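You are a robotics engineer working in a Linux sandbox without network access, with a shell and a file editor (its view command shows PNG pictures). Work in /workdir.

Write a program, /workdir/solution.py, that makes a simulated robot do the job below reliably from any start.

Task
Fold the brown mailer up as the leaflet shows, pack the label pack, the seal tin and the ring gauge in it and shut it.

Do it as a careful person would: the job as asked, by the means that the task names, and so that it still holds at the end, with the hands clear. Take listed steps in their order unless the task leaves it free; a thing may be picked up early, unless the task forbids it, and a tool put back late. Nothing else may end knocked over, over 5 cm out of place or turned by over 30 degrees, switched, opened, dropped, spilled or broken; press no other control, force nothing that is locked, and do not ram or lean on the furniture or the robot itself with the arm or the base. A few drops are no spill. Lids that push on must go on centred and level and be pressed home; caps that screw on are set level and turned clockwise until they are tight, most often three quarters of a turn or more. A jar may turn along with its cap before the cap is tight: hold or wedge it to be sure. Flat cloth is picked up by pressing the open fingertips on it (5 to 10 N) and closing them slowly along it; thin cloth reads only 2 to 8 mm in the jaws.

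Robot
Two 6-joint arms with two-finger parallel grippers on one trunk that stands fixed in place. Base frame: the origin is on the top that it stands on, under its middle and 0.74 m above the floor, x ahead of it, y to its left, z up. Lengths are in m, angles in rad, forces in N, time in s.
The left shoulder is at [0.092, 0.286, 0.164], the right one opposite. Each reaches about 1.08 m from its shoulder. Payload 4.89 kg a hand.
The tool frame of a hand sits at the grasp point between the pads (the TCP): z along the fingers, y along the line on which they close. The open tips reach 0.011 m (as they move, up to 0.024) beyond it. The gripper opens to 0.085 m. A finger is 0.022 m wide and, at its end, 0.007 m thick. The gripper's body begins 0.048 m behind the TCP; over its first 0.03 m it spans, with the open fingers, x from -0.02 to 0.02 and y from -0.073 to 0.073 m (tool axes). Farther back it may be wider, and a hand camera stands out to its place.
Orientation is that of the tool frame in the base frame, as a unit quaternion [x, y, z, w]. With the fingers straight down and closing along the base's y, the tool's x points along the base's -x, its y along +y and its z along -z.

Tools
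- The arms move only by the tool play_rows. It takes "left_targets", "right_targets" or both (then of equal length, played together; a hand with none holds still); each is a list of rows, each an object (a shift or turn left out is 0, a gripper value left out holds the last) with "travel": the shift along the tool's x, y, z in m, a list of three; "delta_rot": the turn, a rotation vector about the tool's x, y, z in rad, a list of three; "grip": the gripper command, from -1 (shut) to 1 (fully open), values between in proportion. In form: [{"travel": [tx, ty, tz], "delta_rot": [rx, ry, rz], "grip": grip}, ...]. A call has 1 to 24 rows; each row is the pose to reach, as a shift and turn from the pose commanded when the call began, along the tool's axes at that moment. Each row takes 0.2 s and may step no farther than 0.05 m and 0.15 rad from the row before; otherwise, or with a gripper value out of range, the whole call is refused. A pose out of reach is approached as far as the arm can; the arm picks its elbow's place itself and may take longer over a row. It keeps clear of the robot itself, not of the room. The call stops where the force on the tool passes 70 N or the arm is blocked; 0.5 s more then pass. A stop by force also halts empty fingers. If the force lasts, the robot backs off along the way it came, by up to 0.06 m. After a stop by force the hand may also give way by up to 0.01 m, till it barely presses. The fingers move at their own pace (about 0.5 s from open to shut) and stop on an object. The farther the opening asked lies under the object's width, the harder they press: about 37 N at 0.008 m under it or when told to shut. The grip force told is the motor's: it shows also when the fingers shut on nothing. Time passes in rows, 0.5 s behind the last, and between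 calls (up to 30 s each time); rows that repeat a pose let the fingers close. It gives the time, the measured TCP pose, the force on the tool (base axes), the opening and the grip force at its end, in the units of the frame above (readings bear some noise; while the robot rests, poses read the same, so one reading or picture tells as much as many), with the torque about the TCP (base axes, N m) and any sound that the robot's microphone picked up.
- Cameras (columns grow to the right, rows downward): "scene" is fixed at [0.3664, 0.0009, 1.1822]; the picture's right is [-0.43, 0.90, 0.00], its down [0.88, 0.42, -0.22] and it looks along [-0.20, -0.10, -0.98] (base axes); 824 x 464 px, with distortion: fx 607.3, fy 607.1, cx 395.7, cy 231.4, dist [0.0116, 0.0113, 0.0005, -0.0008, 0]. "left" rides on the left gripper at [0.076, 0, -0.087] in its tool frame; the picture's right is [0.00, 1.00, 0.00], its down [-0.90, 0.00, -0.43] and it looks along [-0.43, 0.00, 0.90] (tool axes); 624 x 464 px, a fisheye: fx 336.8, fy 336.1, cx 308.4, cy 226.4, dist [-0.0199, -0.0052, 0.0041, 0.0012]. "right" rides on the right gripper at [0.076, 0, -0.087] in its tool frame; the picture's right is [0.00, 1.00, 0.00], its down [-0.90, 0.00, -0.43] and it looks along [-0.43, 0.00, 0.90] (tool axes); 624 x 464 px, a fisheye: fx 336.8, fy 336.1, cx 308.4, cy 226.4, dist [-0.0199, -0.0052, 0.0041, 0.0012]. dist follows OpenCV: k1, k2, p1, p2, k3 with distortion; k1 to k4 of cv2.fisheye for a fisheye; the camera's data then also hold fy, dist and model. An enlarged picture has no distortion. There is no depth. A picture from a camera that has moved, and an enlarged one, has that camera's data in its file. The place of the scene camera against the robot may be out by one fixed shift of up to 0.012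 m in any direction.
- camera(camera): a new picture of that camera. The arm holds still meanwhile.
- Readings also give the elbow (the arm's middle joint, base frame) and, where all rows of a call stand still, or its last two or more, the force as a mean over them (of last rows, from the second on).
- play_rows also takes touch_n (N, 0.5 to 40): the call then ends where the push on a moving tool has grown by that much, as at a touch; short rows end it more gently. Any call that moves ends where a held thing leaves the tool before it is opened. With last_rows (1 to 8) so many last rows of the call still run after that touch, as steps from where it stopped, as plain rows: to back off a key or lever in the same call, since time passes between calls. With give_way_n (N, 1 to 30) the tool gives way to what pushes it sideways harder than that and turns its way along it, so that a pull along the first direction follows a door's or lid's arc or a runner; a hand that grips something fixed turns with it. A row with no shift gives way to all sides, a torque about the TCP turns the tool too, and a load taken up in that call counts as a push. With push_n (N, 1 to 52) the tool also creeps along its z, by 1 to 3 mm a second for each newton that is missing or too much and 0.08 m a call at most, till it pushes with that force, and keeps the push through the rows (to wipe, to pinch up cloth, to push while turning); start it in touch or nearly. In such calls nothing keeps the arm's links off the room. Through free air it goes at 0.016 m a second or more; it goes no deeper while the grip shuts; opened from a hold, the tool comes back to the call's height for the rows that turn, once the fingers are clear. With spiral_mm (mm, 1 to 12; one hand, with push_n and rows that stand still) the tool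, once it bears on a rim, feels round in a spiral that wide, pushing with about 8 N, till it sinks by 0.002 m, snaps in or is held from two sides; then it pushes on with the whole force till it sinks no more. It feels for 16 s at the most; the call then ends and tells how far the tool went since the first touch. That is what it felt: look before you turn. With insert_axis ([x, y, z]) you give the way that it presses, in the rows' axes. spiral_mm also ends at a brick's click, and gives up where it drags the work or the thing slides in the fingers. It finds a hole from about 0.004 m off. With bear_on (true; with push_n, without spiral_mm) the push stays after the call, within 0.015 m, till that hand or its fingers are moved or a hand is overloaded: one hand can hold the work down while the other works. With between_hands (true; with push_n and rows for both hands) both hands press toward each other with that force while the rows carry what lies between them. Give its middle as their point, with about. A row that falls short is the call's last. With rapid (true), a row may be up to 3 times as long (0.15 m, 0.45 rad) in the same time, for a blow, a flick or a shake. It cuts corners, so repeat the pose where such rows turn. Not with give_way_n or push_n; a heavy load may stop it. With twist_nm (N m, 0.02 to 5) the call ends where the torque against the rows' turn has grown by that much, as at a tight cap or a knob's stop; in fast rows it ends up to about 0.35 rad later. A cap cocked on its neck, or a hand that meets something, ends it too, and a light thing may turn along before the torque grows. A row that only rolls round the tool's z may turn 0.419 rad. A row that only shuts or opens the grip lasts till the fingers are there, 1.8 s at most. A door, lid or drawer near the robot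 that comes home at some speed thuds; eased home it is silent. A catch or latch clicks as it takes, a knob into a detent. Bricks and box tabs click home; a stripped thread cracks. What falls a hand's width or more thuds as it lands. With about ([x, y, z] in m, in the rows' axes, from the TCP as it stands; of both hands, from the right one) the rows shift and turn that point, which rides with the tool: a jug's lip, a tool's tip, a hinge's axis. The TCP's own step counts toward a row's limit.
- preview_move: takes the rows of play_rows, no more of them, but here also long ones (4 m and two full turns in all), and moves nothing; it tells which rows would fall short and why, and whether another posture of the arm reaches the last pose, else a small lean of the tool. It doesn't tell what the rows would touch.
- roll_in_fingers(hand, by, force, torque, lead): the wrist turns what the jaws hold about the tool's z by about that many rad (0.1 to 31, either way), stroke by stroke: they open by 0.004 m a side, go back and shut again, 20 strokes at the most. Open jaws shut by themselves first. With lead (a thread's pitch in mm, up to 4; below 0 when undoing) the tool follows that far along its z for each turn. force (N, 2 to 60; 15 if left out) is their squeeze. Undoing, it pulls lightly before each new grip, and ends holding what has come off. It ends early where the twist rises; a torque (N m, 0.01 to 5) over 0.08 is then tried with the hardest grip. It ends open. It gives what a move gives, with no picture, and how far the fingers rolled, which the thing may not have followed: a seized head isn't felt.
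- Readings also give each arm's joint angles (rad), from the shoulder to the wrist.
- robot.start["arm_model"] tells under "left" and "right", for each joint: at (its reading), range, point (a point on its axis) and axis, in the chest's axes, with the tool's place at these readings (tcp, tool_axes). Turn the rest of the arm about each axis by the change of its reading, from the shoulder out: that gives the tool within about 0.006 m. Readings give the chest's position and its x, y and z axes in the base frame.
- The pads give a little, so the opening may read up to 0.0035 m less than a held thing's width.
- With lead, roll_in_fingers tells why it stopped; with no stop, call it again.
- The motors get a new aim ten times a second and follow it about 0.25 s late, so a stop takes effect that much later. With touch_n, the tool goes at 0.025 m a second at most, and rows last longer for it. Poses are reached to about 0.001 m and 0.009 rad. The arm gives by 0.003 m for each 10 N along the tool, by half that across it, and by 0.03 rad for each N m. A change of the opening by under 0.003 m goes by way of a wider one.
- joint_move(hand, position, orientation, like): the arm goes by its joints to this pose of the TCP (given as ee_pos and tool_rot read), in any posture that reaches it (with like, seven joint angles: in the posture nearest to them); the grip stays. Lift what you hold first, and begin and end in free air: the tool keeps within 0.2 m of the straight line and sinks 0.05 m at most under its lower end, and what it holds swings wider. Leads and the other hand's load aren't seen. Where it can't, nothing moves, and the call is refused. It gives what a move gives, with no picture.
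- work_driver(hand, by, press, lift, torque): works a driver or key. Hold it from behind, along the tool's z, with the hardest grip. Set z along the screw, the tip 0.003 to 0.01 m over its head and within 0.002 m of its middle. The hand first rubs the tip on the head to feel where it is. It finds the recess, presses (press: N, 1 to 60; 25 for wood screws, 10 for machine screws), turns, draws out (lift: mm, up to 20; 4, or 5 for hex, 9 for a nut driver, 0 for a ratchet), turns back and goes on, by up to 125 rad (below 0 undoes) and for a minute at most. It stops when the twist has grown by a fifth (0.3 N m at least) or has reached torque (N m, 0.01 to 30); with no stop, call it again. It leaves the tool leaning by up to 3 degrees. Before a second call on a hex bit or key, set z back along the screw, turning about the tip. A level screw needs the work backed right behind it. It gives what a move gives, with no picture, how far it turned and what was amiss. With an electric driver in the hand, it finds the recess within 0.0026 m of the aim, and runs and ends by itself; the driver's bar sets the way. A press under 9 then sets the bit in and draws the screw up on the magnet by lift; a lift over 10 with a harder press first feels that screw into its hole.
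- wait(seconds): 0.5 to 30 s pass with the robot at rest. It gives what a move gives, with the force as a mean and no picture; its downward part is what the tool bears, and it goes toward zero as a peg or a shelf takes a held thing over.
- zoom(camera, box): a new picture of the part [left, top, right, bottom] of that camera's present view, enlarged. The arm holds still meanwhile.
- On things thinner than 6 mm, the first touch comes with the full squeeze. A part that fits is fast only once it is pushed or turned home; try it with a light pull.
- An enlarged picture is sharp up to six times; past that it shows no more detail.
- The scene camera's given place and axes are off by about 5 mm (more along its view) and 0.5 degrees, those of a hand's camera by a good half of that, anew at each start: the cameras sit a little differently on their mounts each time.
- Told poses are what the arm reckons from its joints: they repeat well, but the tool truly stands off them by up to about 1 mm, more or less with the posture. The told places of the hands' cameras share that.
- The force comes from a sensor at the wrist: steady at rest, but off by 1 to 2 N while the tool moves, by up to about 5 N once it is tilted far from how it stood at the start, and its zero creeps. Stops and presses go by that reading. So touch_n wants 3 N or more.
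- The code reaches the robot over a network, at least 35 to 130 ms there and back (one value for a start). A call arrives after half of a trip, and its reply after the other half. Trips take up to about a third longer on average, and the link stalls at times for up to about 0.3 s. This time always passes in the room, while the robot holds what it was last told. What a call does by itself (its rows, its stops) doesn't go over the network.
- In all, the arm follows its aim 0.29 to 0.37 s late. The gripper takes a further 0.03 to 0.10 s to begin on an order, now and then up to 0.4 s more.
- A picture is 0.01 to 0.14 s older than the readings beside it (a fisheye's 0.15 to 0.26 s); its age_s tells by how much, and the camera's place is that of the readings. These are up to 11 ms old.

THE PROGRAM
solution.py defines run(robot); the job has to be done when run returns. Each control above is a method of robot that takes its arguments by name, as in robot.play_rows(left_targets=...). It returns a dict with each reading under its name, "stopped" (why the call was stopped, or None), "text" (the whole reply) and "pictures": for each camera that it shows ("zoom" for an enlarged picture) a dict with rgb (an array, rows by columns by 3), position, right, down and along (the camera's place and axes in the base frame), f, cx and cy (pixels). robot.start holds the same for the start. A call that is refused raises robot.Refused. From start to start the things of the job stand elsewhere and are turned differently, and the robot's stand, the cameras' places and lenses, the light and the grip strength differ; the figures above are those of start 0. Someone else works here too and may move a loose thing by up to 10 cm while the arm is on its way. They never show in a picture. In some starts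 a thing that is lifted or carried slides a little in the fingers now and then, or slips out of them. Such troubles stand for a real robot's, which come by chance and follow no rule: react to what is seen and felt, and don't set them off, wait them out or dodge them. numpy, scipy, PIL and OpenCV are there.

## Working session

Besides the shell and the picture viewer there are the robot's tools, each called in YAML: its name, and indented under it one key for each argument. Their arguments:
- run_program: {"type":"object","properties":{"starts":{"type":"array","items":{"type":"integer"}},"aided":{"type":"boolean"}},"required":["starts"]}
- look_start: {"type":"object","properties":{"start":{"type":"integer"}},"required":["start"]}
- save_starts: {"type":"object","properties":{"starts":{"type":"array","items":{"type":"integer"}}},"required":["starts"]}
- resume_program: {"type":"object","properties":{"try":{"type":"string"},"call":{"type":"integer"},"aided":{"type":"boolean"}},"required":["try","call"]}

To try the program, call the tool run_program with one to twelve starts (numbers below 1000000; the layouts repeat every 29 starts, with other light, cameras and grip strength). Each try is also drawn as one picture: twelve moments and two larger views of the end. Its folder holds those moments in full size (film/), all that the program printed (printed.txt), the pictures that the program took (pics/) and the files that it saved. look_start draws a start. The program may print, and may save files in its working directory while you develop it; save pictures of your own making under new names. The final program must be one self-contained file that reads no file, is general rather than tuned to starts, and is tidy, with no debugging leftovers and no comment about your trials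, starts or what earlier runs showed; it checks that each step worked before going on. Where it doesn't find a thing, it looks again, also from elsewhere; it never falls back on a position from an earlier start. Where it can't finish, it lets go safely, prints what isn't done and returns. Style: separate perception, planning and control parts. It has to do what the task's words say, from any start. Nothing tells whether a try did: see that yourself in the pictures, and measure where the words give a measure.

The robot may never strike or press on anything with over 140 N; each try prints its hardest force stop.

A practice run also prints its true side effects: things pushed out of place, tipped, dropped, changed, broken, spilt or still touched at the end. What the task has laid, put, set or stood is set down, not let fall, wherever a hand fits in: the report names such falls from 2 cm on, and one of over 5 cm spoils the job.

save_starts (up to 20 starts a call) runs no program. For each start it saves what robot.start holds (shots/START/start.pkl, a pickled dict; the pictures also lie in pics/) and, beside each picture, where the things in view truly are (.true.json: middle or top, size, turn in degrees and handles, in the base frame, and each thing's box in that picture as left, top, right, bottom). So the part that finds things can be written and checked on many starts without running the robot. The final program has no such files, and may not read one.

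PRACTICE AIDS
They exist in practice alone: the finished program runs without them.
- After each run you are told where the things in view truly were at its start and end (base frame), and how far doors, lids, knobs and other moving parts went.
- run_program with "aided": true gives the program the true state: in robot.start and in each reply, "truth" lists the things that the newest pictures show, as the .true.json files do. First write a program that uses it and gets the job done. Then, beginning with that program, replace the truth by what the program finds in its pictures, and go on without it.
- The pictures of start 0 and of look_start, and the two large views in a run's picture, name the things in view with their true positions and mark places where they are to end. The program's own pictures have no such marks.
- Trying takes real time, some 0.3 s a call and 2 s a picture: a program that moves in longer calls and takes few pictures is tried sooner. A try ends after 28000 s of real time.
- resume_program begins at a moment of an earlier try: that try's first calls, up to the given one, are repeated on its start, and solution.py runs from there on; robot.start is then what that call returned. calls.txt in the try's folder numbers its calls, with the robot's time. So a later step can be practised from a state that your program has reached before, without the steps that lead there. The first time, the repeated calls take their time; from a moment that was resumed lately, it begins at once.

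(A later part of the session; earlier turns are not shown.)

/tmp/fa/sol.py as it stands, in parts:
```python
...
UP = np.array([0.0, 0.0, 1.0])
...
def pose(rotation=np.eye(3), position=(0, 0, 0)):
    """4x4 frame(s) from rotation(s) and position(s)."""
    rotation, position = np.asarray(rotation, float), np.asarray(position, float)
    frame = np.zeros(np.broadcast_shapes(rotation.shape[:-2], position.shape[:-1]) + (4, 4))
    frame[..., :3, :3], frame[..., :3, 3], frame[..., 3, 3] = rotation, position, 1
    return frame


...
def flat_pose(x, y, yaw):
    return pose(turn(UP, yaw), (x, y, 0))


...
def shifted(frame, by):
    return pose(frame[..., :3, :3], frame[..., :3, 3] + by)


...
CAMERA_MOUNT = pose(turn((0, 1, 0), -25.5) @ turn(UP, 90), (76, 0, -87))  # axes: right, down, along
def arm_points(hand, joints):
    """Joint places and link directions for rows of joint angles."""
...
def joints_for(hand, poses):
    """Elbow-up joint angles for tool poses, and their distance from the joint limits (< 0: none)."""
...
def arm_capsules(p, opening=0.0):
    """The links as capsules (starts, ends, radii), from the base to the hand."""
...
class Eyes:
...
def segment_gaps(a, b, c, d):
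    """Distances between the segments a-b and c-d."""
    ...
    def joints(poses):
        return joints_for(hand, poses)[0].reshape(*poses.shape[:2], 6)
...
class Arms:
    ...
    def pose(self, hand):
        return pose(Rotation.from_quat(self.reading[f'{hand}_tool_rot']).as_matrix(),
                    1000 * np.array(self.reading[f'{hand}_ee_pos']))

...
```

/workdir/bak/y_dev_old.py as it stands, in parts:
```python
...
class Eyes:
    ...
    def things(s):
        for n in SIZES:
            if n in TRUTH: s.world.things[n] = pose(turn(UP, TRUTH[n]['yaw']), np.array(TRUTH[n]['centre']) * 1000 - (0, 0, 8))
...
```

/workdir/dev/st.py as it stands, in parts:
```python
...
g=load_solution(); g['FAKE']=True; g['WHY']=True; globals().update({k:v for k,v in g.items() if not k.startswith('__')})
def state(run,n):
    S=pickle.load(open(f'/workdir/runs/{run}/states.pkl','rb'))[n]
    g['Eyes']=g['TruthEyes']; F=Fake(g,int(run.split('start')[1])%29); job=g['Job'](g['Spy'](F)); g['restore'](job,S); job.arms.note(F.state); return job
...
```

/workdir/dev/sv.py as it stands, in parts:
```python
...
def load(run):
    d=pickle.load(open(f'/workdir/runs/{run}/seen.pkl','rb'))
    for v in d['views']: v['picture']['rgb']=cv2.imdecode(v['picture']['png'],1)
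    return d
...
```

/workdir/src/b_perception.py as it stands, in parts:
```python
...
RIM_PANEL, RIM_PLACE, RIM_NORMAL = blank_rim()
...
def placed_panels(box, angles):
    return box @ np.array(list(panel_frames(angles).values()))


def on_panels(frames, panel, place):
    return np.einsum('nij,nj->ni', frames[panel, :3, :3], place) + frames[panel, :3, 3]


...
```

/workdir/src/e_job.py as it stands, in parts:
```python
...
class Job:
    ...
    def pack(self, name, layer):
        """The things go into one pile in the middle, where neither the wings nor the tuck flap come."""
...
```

View /workdir/runs/050_start138/film.png

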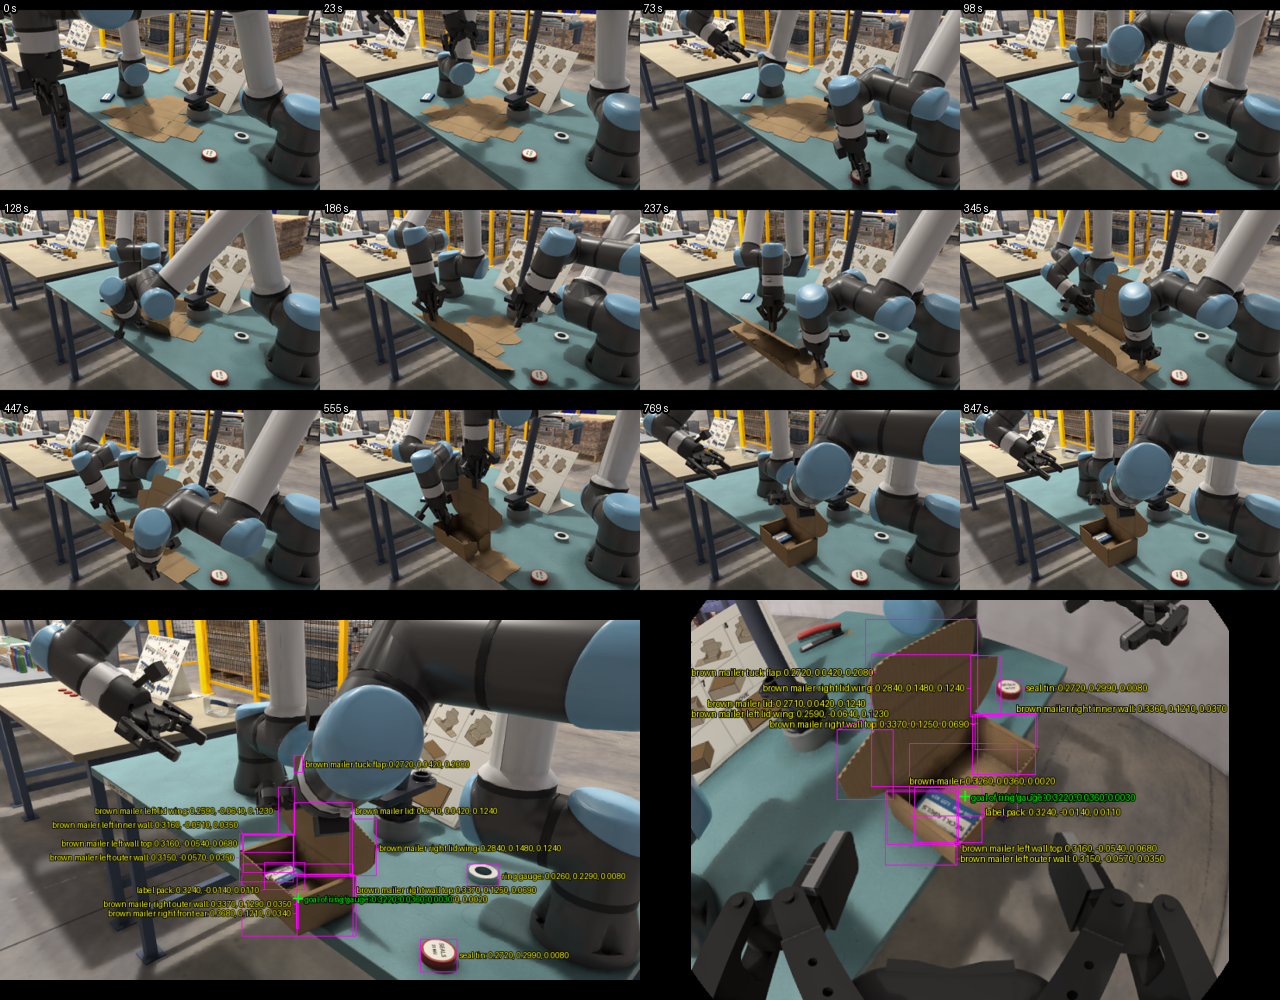

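```bash
cd /workdir; grep -n camera runs/050_start138/calls.txt | tail -32 | tr '\n' ' '; echo; ls runs/050_start138/pics/*.png | tail -32 | xargs -n1 basename | tr '\n' ' '; sed -n 255,281p runs/050_start138/calls.txt | tr '\n' '|'; cat dev/m.py | head -20
```

```text
161:161 392.1 s camera 175:175 438.5 s camera 182:182 467.0 s camera 186:186 474.1 s camera 188:188 475.4 s camera 201:201 511.4 s camera 203:203 512.7 s camera 228:228 583.3 s camera 230:230 584.6 s camera 244:244 623.9 s camera 246:246 625.2 s camera 272:272 695.7 s camera 274:274 697.0 s camera 280:280 733.1 s camera 291:291 754.7 s camera 296:296 770.0 s camera 298:298 771.4 s camera 302:302 779.8 s camera 305:305 786.2 s camera 307:307 787.5 s camera 310:310 795.0 s camera 313:313 801.0 s camera 315:315 802.3 s camera 318:318 809.5 s camera 321:321 815.8 s camera 323:323 817.1 s camera 326:326 824.0 s camera 329:329 830.4 s camera 331:331 831.7 s camera 334:334 838.9 s camera 337:337 845.2 s camera 339:339 846.5 s camera 
197_right.png 212_left.png 220_left.png 225_left.png 227_right.png 241_left.png 243_right.png 270_left.png 273_right.png 288_left.png 290_right.png 318_left.png 320_right.png 327_left.png 338_left.png 344_left.png 346_right.png 350_right.png 353_left.png 355_right.png 358_right.png 361_left.png 363_right.png 367_right.png 370_left.png 372_right.png 375_right.png 378_left.png 380_right.png 383_right.png 386_left.png 388_right.png 255 656.8 s play_rows|256 660.0 s play_rows|257 661.4 s play_rows|258 663.1 s play_rows|259 664.9 s play_rows|260 666.7 s play_rows|261 668.3 s play_rows|262 669.9 s play_rows|263 672.1 s play_rows|264 673.5 s play_rows|265 674.8 s play_rows|266 676.2 s play_rows|267 681.9 s play_rows|268 684.0 s play_rows|269 689.7 s play_rows|270 694.5 s play_rows|271 695.6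 s wait|272 695.7 s camera|273 696.9 s wait|274 697.0 s camera|275 702.7 s play_rows|276 723.3 s play_rows|277 728.9 s play_rows|278 731.9 s play_rows|279 733.0 s wait|280 733.1 s camera|281 735.5 s play_rows|#!/usr/bin/env python3
"""montage: m.py out cols width files..."""
import sys, cv2, numpy as np, os
out,cols,w=sys.argv[1],int(sys.argv[2]),int(sys.argv[3])
ims=[]
for f in sys.argv[4:]:
    im=cv2.imread(f); h=int(im.shape[0]*w/im.shape[1])
    im=cv2.resize(im,(w,h),interpolation=cv2.INTER_AREA if w<im.shape[1] else cv2.INTER_CUBIC)
    cv2.putText(im,os.path.basename(f)[:-4],(4,16),0,0.5,(0,0,0),3);cv2.putText(im,os.path.basename(f)[:-4],(4,16),0,0.5,(0,255,255),1)
    ims.append(im)
rows=[]
for i in range(0,len(ims),cols):
    r=ims[i:i+cols]; H=max(x.shape[0] for x in r)
    r=[np.pad(x,((0,H-x.shape[0]),(0,0),(0,0))) for x in r]
    while len(r)<cols: r.append(r[0]*0)
    rows.append(np.hstack(r))
cv2.imwrite(out,np.vstack(rows))
```

```bash
cd /workdir/runs/050_start138/pics; python3 /workdir/dev/m.py /tmp/m.png 3 480 318_left.png 320_right.png 327_left.png 338_left.png 344_left.png 346_right.png 350_right.png 353_left.png 355_right.png; sed -n 274,296p ../calls.txt | tr '\n' '|'
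```

```text
274 697.0 s camera|275 702.7 s play_rows|276 723.3 s play_rows|277 728.9 s play_rows|278 731.9 s play_rows|279 733.0 s wait|280 733.1 s camera|281 735.5 s play_rows|282 737.5 s play_rows|283 738.9 s play_rows|284 744.5 s play_rows|285 747.1 s play_rows|286 749.1 s play_rows|287 750.5 s play_rows|288 751.7 s play_rows|289 753.5 s play_rows|290 754.6 s wait|291 754.7 s camera|292 760.8 s play_rows|293 765.1 s play_rows|294 768.8 s play_rows|295 769.9 s wait|296 770.0 s camera|
```

View /tmp/m.png

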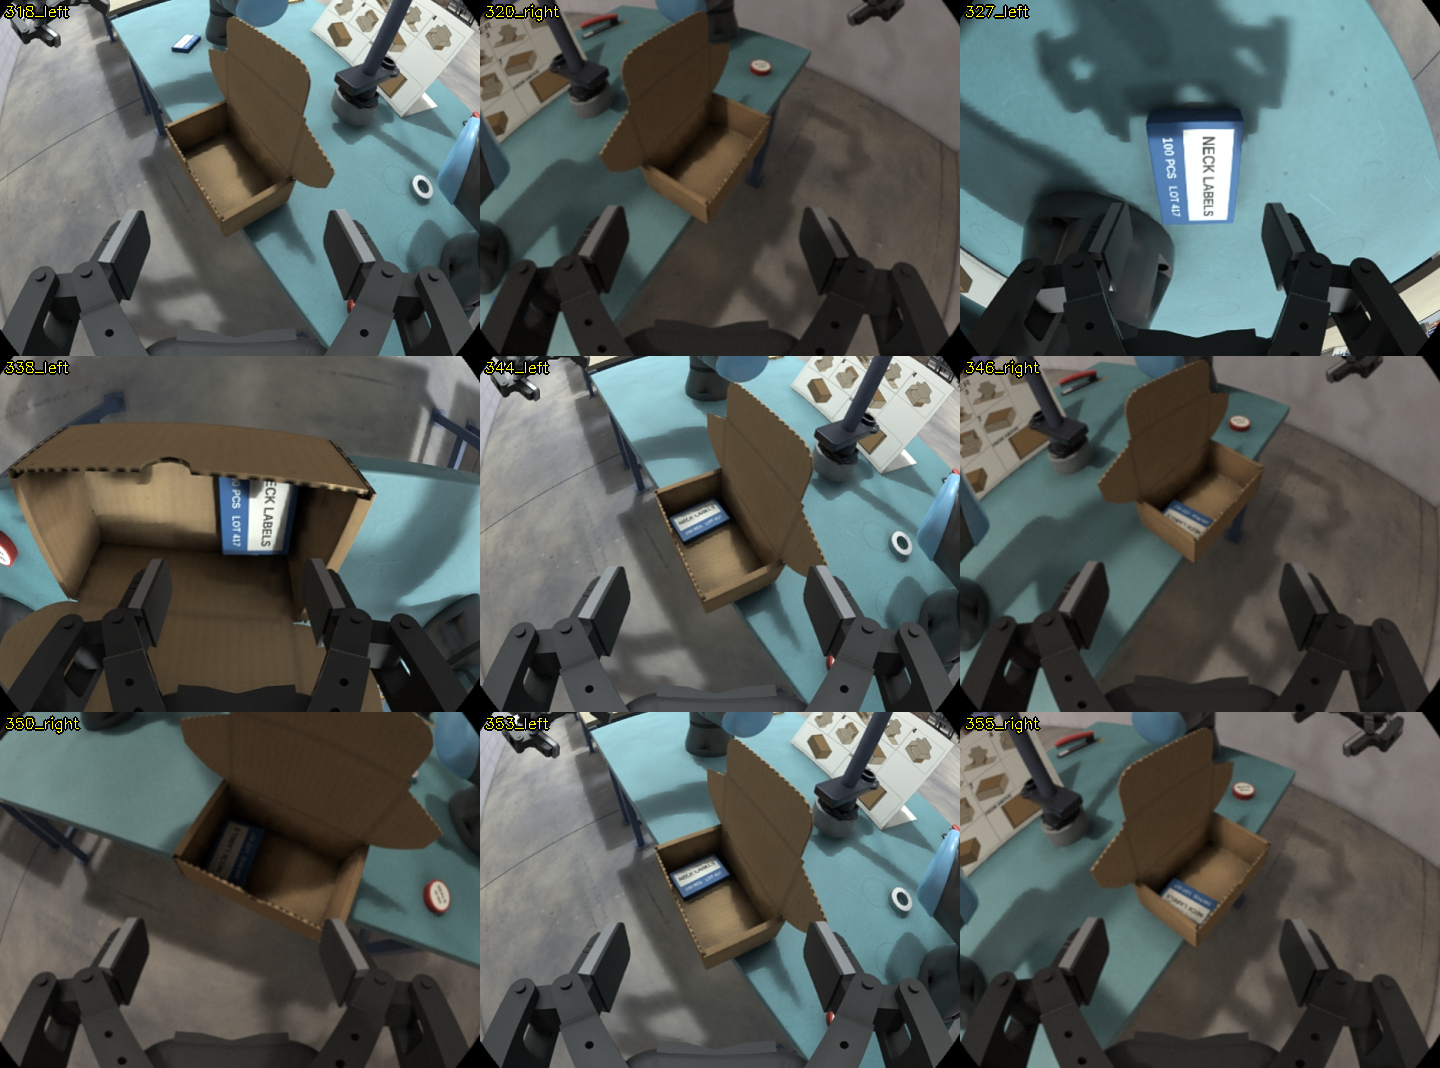

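```bash
cd /workdir; dev/B; cat dev/st.py; cat > /tmp/t.py <<'EOF'
from st import *
import json
j=json.load(open('/workdir/runs/050_start138/pics/327_left.json'))
cam=pose(np.stack([j[k] for k in('right','down','along')],1),1000*np.array(j['position']))
T=cam@np.linalg.inv(CAMERA_MOUNT)
ang={'back wall':91,'front wall':89}
F=placed_panels(flat_pose(323,-20,90),ang)
pts=on_panels(F,RIM_PANEL,RIM_PLACE); pts=pts[pts[:,2]>80]
for dz in (0,-45):
  for dp in (0,-5,-10,-15,-20):
    q=joints_for('left',shifted(T,dz*UP))[0]; q[0,0]+=np.radians(dp)
    s,e,r=arm_capsules(arm_points('left',q))
    print(dz,dp,np.degrees(q[0]).round(),[round(float((segment_gaps(s[0,k],e[0,k],pts,pts)-r[k]).min())) for k in range(6)])
EOF
dev/P /tmp/t.py
```

```text
"""load the solution and a saved state: from st import *; job=state('038_start5',19)"""
import sys,os,pickle; sys.path.insert(0,'/workdir/dev'); os.environ['OMP_NUM_THREADS']='1'
from fake import *
g=load_solution(); g['FAKE']=True; g['WHY']=True; globals().update({k:v for k,v in g.items() if not k.startswith('__')})
def state(run,n):
    S=pickle.load(open(f'/workdir/runs/{run}/states.pkl','rb'))[n]
    g['Eyes']=g['TruthEyes']; F=Fake(g,int(run.split('start')[1])%29); job=g['Job'](g['Spy'](F)); g['restore'](job,S); job.arms.note(F.state); return job
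def ang(w): return {g['short'](k):round(v) for k,v in w.angles.items()}
0 0 [ 67.  54.  53. 111.  76. -75.] [305, 315, 215, 154, 74, 140]
0 -5 [ 62.  54.  53. 111.  76. -75.] [305, 312, 192, 145, 82, 143]
0 -10 [ 57.  54.  53. 111.  76. -75.] [305, 309, 171, 142, 102, 150]
0 -15 [ 52.  54.  53. 111.  76. -75.] [305, 305, 154, 140, 119, 162]
0 -20 [ 47.  54.  53. 111.  76. -75.] [305, 302, 140, 137, 140, 186]
-45 0 [ 67.  57.  55. 115.  76. -75.] [305, 315, 203, 137, 44, 109]
-45 -5 [ 62.  57.  55. 115.  76. -75.] [305, 312, 179, 128, 55, 113]
-45 -10 [ 57.  57.  55. 115.  76. -75.] [305, 309, 156, 124, 80, 121]
-45 -15 [ 52.  57.  55. 115.  76. -75.] [305, 305, 138, 122, 100, 144]
-45 -20 [ 47.  57.  55. 115.  76. -75.] [305, 302, 124, 119, 123, 176]
```

```bash
cd /workdir; cat > /tmp/t.py <<'EOF'
from st import *
import glob
for f in sorted(glob.glob('/workdir/runs/04[347]_*/seen.pkl')):
    V=pickle.load(open(f,'rb'))['views']; out=[]; last={}
    for v in V:
        for n in ('brown mailer','label pack','seal tin','ring gauge'):
            if n in v['truth'] and v['seen_at'][n]>=v['call']-1:
                c=np.array(v['truth'][n]['centre'])*1000
                bel=v['belief']['box'] if n=='brown mailer' else v['belief']['things'].get(n)
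                if bel is not None and n in last and np.linalg.norm(c[:2]-bel[:2,3])>14 and np.linalg.norm(c-last[n])>14: out.append(f"{v['call']}:{n.split()[0]}{(c[:2]-bel[:2,3]).round().astype(int)}")
                last[n]=c
    print(f.split('/')[3],*out)
EOF
dev/P /tmp/t.py
```

```text
043_start29 122:brown[147 -75]
043_start30
043_start31 212:brown[14  3]
043_start32 136:brown[ 256 -138]
043_start33
043_start36
043_start37 256:brown[15 -1]
043_start38 211:brown[14  1]
043_start39 135:brown[  1 -32] 139:brown[ -2 139]
043_start40 204:brown[18  4]
043_start45 231:brown[19  1]
043_start53 172:brown[ 171 -188]
044_start34
044_start35
044_start41 305:ring[ 8 68]
044_start42
044_start44
044_start46 253:label[60 -6]
044_start47
044_start51
044_start56
044_start58
044_start61
044_start82 140:brown[113 165] 144:brown[236 204]
047_start103
047_start106
047_start110
047_start111
047_start113
047_start115
047_start88
047_start89
047_start91
047_start94
047_start96 286:seal[82 18]
047_start97
```

```bash
cd /workdir/runs/050_start141/pics; python3 /workdir/dev/m.py /tmp/m.png 4 380 $(ls *.png | tail -16); ls *.png | tail -16 | tr '\n' ' '
```

```text
320_left.png 324_left.png 326_right.png 330_right.png 345_right.png 349_left.png 351_right.png 367_left.png 369_right.png 385_left.png 387_right.png 408_left.png 410_right.png 433_left.png 435_right.png 439_left.png 
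```

View /tmp/m.png

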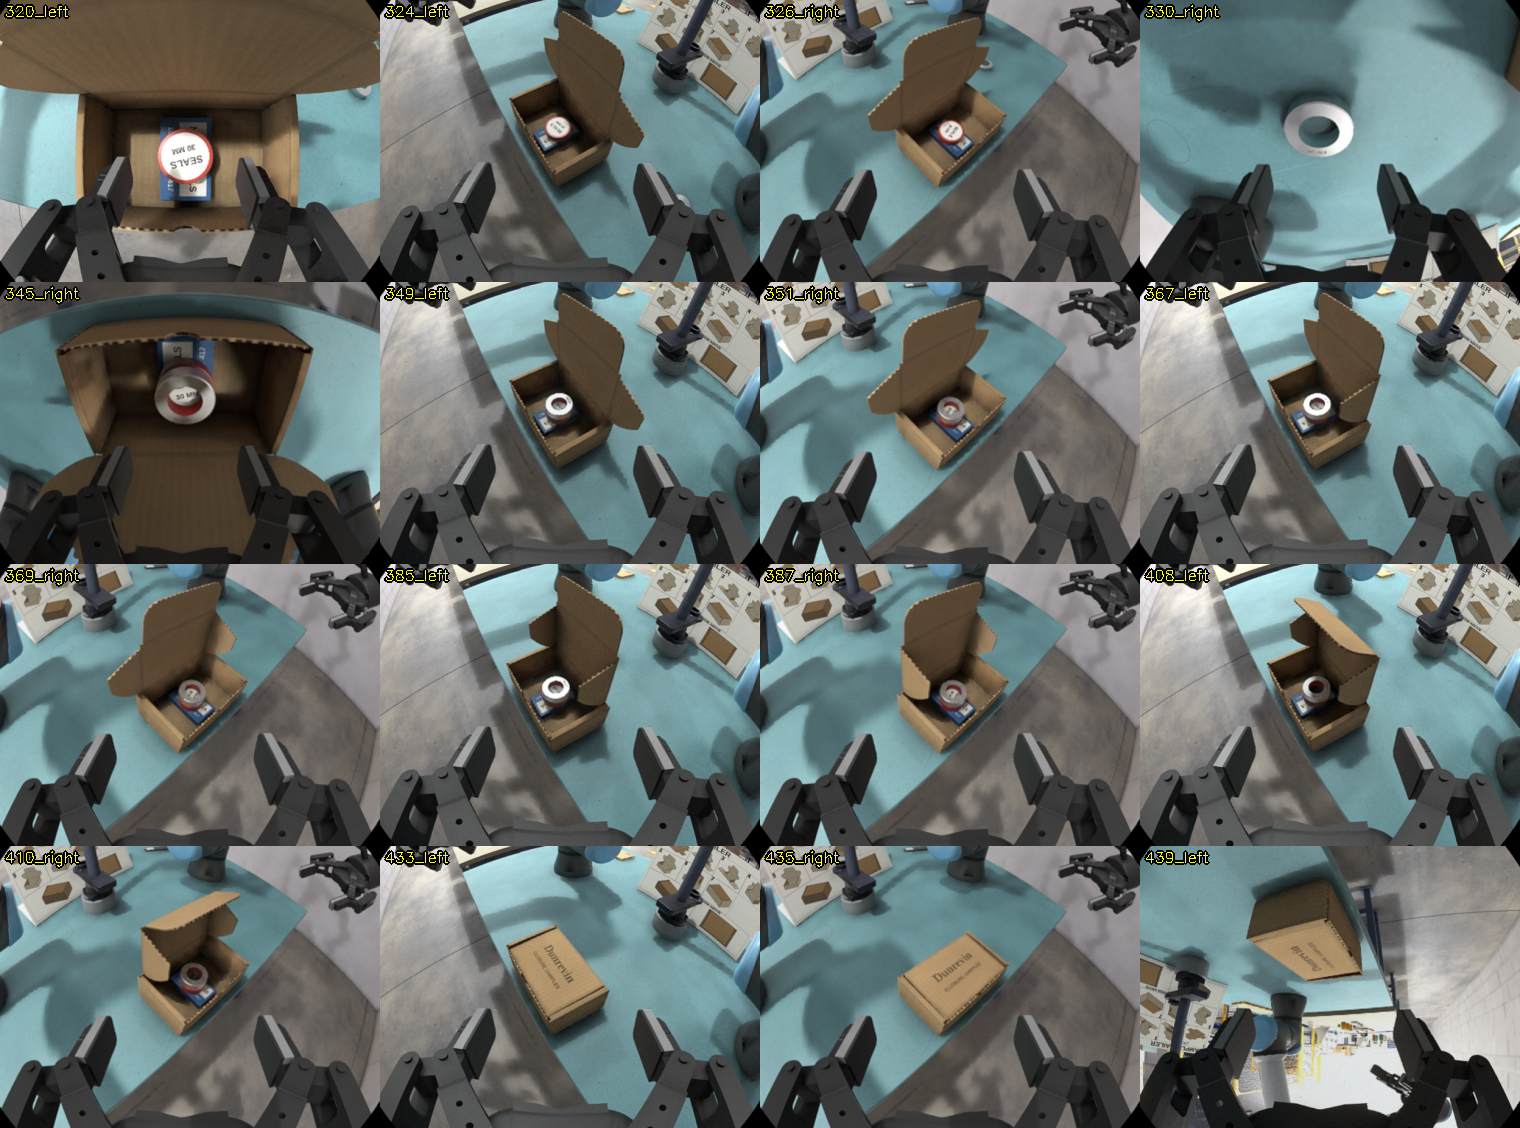

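```bash
cd /workdir; cat > /tmp/t.py <<'EOF'
from st import *
import json,time
g['WHY']=False
def tool(n):
    j=json.load(open(f'/workdir/runs/050_start138/pics/{n}.json'))
    return pose(np.stack([j[k] for k in('right','down','along')],1),1000*np.array(j['position']))@np.linalg.inv(CAMERA_MOUNT)
job=state('044_start51',15); w=job.world; a=job.arms; F=a.robot.r
print(w.box[:2,3],{k:v[:2,3] for k,v in w.things.items()},ang(w))
w.things['label pack']=flat_pose(197,-435,-141)
for h,n in(('left','318_left'),('right','320_right')):
    print(h,np.degrees(joints_for(h,tool(n))[0]-w.joints[h]).round())
print('327',np.degrees(joints_for('left',tool('327_left'))[0]).round(),'338',np.degrees(joints_for('left',tool('338_left'))[0]).round())
Fr=placed_panels(w.box,w.angles); pts=on_panels(Fr,RIM_PANEL,RIM_PLACE); pts=pts[pts[:,2]>60]
play=a.play
def spy(hand,rows):
    T=np.array([r[0] for r in rows]); q=joints_for(hand,T)[0]; s,e,r=arm_capsules(arm_points(hand,q))
    d=(segment_gaps(s[:,:,None],e[:,:,None],pts,pts).min(-1)-r)
    print(hand,len(rows),round(time.process_time()),np.degrees(q[-1]).round(),'gap',d.min(0).round().astype(int)[:13])
    play(hand,rows)
a.play=spy
job.pack('label pack',0)
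EOF
dev/P /tmp/t.py
```

```text
[321.9   0.2] {'label pack': array([ 194., -436.]), 'ring gauge': array([ 28., 227.]), 'seal tin': array([281., 299.])} {'f': 0, 'fw': 87, 'bw': 88, 'lid': 5, 'tf': -2, 'lfe': 90, 'lbe': 90, 'llw': 1, 'low': 90, 'lwt': 81, 'liw': 99, 'rfe': 90, 'rbe': 90, 'rlw': 1, 'row': 90, 'rwt': 81, 'riw': 99}
left [[ 0. -0.  0.  0. -0.  0.]]
right [[-0. -0.  0.  0. -0. -0.]]
327 [[ 67.  54.  53. 111.  76. -75.]] 338 [[  37.   14.  110.  112.   81. -145.]]
== 0 packing the label pack 278
right 16 1 [20.  8. 78. 86. 90.  0.] gap [287 166 189 385 409 371 367 313 255 233 185 255 282]
  travel from [ -8.   0. 108.  64.  50.  33.] [159.7 -76.3 248.6] {}
  travel to [ 67.  54.  53. 111.  76. -74.] [-430.6  111.6   49.3] {'table': 7.9, 'label pack': 7.9, 'ring gauge': 7.9, 'seal tin': 7.9, 'f': 7.9, 'fw': 7.9, 'bw': 7.9, 'lid': 7.9, 'tf': 7.9, 'lfe': 7.9, 'lbe': 7.9, 'llw': 7.9, 'low': 7.9, 'lwt': 7.9, 'liw': 7.9, 'rfe': 7.9, 'rbe': 7.9, 'rlw': 7.9, 'row': 7.9, 'rwt': 7.9, 'riw': 7.9}
  travel from [ -8.   0. 108.  64.  50.  33.] [159.7 -76.3 248.6] {}
  travel to [ 67.  54.  53. 111.  76. -74.] [-430.6  111.6   49.3] {'table': 6.6, 'label pack': 6.6, 'ring gauge': 6.6, 'seal tin': 6.6, 'f': 6.6, 'fw': 6.6, 'bw': 6.6, 'lid': 6.6, 'tf': 6.6, 'lfe': 6.6, 'lbe': 6.6, 'llw': 6.6, 'low': 6.6, 'lwt': 6.6, 'liw': 6.6, 'rfe': 6.6, 'rbe': 6.6, 'rlw': 6.6, 'row': 6.6, 'rwt': 6.6, 'riw': 6.6}
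right 7 12 [ 0.  8. 78. 86. 90.  0.] gap [287 179 200 378 421 397 391 378 337 319 306 313 384]
left 35 12 [ 67.  54.  53. 111.  76. -74.] gap [288 169 192 150  80 153 149 189 157 135 101 141 202]
left 6 12 [ 67.  57.  55. 116.  76. -74.] gap [288 300 202 133  51 124 147 223 224 231 271 207 279]
left 2 12 [ 67.  57.  55. 116.  76. -74.] gap [288 300 202 133  51 124 147 223 224 232 276 208 279]
left 3 12 [ 67.  54.  54. 112.  76. -74.] gap [288 299 205 139  59 132 154 225 225 229 269 206 279]
left 26 12 [  37.   14.  110.  112.   81. -145.] gap [288 274 213 152  77  92  88  68  53  53  12 105  36]
left 9 13 [  37.   19.  114.  121.   81. -145.] gap [288 274 273 353 129  39  33  71  34  27  30  53  37]
left 6 13 [  37.   20.  115.  123.   81. -145.] gap [288 274 272 347 126  34  27  70  26  22  28  47  43]
left 2 13 [  37.   20.  115.  123.   81. -145.] gap [288 274 272 347 126  34  27  70  26  22  28  47  45]
left 6 13 [  37.   14.  110.  112.   81. -145.] gap [288 274 274 356 131  44  38  71  39  32  31  58  37]
left 41 13 [ -8.   0. 108.  64.  50.  33.] gap [288 164 187 384 171  99  96  81  65  64  38 108  49]
right 14 13 [ -7.   5. 104.  64.  49.  33.] gap [287 163 187 379 435 379 375 313 255 229 184 269 276]
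```

```bash
cd /workdir; ls runs/045_start14/pics runs/046_start20/pics; python3 dev/m.py /tmp/m.png 3 560 runs/045_start14/pics/000_scene.png $(ls runs/045_start14/pics/*.png | grep -v 000_ | head -8); python3 -c "
import json
for s in (14,20):
  T={}
  for c in ('scene','left','right'):
    for t in json.load(open(f'shots/{s}/pics/000_{c}.true.json'))['things']: T.setdefault(t['name'],t)
  for n,t in T.items():
    if not n.startswith('brown mailer '): print(s,{k:v for k,v in t.items() if k not in('box',)})
"
```

```text
runs/045_start14/pics:
000_left.json
000_left.png
000_right.json
000_right.png
000_scene.json
000_scene.png

runs/046_start20/pics:
000_left.json
000_left.png
000_right.json
000_right.png
000_scene.json
000_scene.png
14 {'name': 'brown mailer', 'centre': [0.146, 0.078, 0.002], 'size': [0.186, 0.113, 0.003], 'yaw': -95.0, 'tilt': 0, 'foot_top_z': [0.0, 0.003]}
14 {'name': 'label pack', 'centre': [0.26, 0.385, 0.008], 'size': [0.085, 0.052, 0.016], 'yaw': -99.0, 'tilt': 0, 'foot_top_z': [0.0, 0.016]}
14 {'name': 'seal tin', 'centre': [0.25, -0.303, 0.008], 'size': [0.052, 0.052, 0.016], 'yaw': 126.0, 'tilt': 0, 'foot_top_z': [0.0, 0.016]}
14 {'name': 'ring gauge', 'centre': [0.281, -0.157, 0.008], 'size': [0.053, 0.053, 0.016], 'yaw': -21.0, 'tilt': 0, 'foot_top_z': [0.0, 0.016]}
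14 {'name': 'leaflet', 'centre': [0.544, -0.027, 0.133], 'size': [0.42, 0.193, 0.265], 'yaw': -92.0, 'tilt': 0, 'foot_top_z': [0.0, 0.265]}
14 {'name': 'bundle of envelopes', 'centre': [0.58, 0.53, 0.007], 'size': [0.224, 0.114, 0.014], 'yaw': -82.0, 'tilt': 0, 'foot_top_z': [0.0, 0.014]}
14 {'name': 'stapler arm', 'centre': [0.579, -0.431, 0.041], 'handles': [[0.594, -0.393, 0.056]], 'moves': 'turns', 'axis': [-0.94, 0.34, 0.0], 'pivot': [0.56, -0.486, 0.024], 'now': -0.0, 'shut_open': [0.0, 9.0]}
20 {'name': 'brown mailer', 'centre': [0.07, -0.179, 0.002], 'size': [0.186, 0.113, 0.003], 'yaw': 112.0, 'tilt': 0, 'foot_top_z': [0.0, 0.003]}
20 {'name': 'label pack', 'centre': [0.152, -0.615, 0.008], 'size': [0.085, 0.052, 0.016], 'yaw': -109.0, 'tilt': 0, 'foot_top_z': [0.0, 0.016]}
20 {'name': 'seal tin', 'centre': [0.058, 0.228, 0.008], 'size': [0.052, 0.052, 0.016], 'yaw': 30.0, 'tilt': 0, 'foot_top_z': [0.0, 0.016]}
20 {'name': 'ring gauge', 'centre': [0.063, 0.136, 0.008], 'size': [0.053, 0.053, 0.016], 'yaw': 57.0, 'tilt': 0, 'foot_top_z': [0.0, 0.016]}
```

View /tmp/m.png

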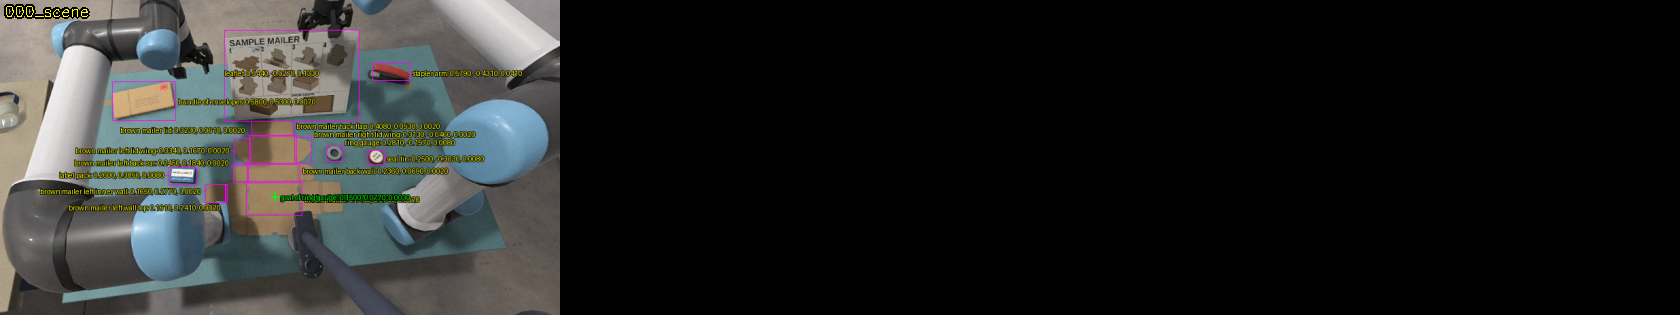

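```bash
cd /workdir; ls -d runs/02[1-5]*; cat runs/023*/printed.txt | cut -c1-220 | tail -40; grep -c . runs/023*/calls.txt; python3 - <<'EOF'
import cv2
im=cv2.imread('/workdir/shots/14/pics/000_scene.png'); print(im.shape)
cv2.imwrite('/tmp/m.png',cv2.resize(im[200:464,300:620],None,fx=3.5,fy=3.5,interpolation=cv2.INTER_CUBIC))
EOF
```

```text
runs/021_start103
runs/021_start45
runs/021_start74
runs/022_start6
runs/023_start6
runs/024_start6
runs/025_start6
14 27s edge 6.0 F [4,4,28] [-2,-14,0] 
15 28s lift 8 F [4,5,28] [-2,-13,-1] fw=8
16 29s lift 18 F [3,5,27] [-2,-12,0] fw=18
17 32s lifted 6.0 F [3,5,27] [0,-1,0] fw=11
19 43s over F [3,5,27] [-1,-2,-1] 
20 46s rest F [3,5,28] [0,-1,-1] 
30 65s edge 2.1 F [5,7,2] [-4,4,25] 
31 67s lift 3 t F [4,7,0] [-4,3,25] bw=2
32 68s lift 7 t F [2,4,0] [-4,3,25] bw=4 lid=3 rlw=3
34 71s lift 12 t F [2,6,-1] [-4,1,24] tf=-5 rlw=17 box [ 0 -2  2] 0 0
Traceback (most recent call last):
  File "solution.py", line 798, in run
    job.raise_back('left')
    ~~~~~~~~~~~~~~^^^^^^^^
  File "solution.py", line 665, in raise_back
    self.lift_edge(worker, poses, folds, outward, 10)
    ~~~~~~~~~~~~~~^^^^^^^^^^^^^^^^^^^^^^^^^^^^^^^^^^^
  File "solution.py", line 637, in lift_edge
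    bite, stops = bite + arms.press(hand, inward, 0.85 * newtons, unloaded, 5), []
                         ~~~~~~~~~~^^^^^^^^^^^^^^^^^^^^^^^^^^^^^^^^^^^^^^^^^^^
  File "solution.py", line 527, in press
    raise Failed(f'the {hand} hand feels nothing where the card should be')
<run_path>.Failed: the left hand feels nothing where the card should be
37
(464, 824, 3)
```

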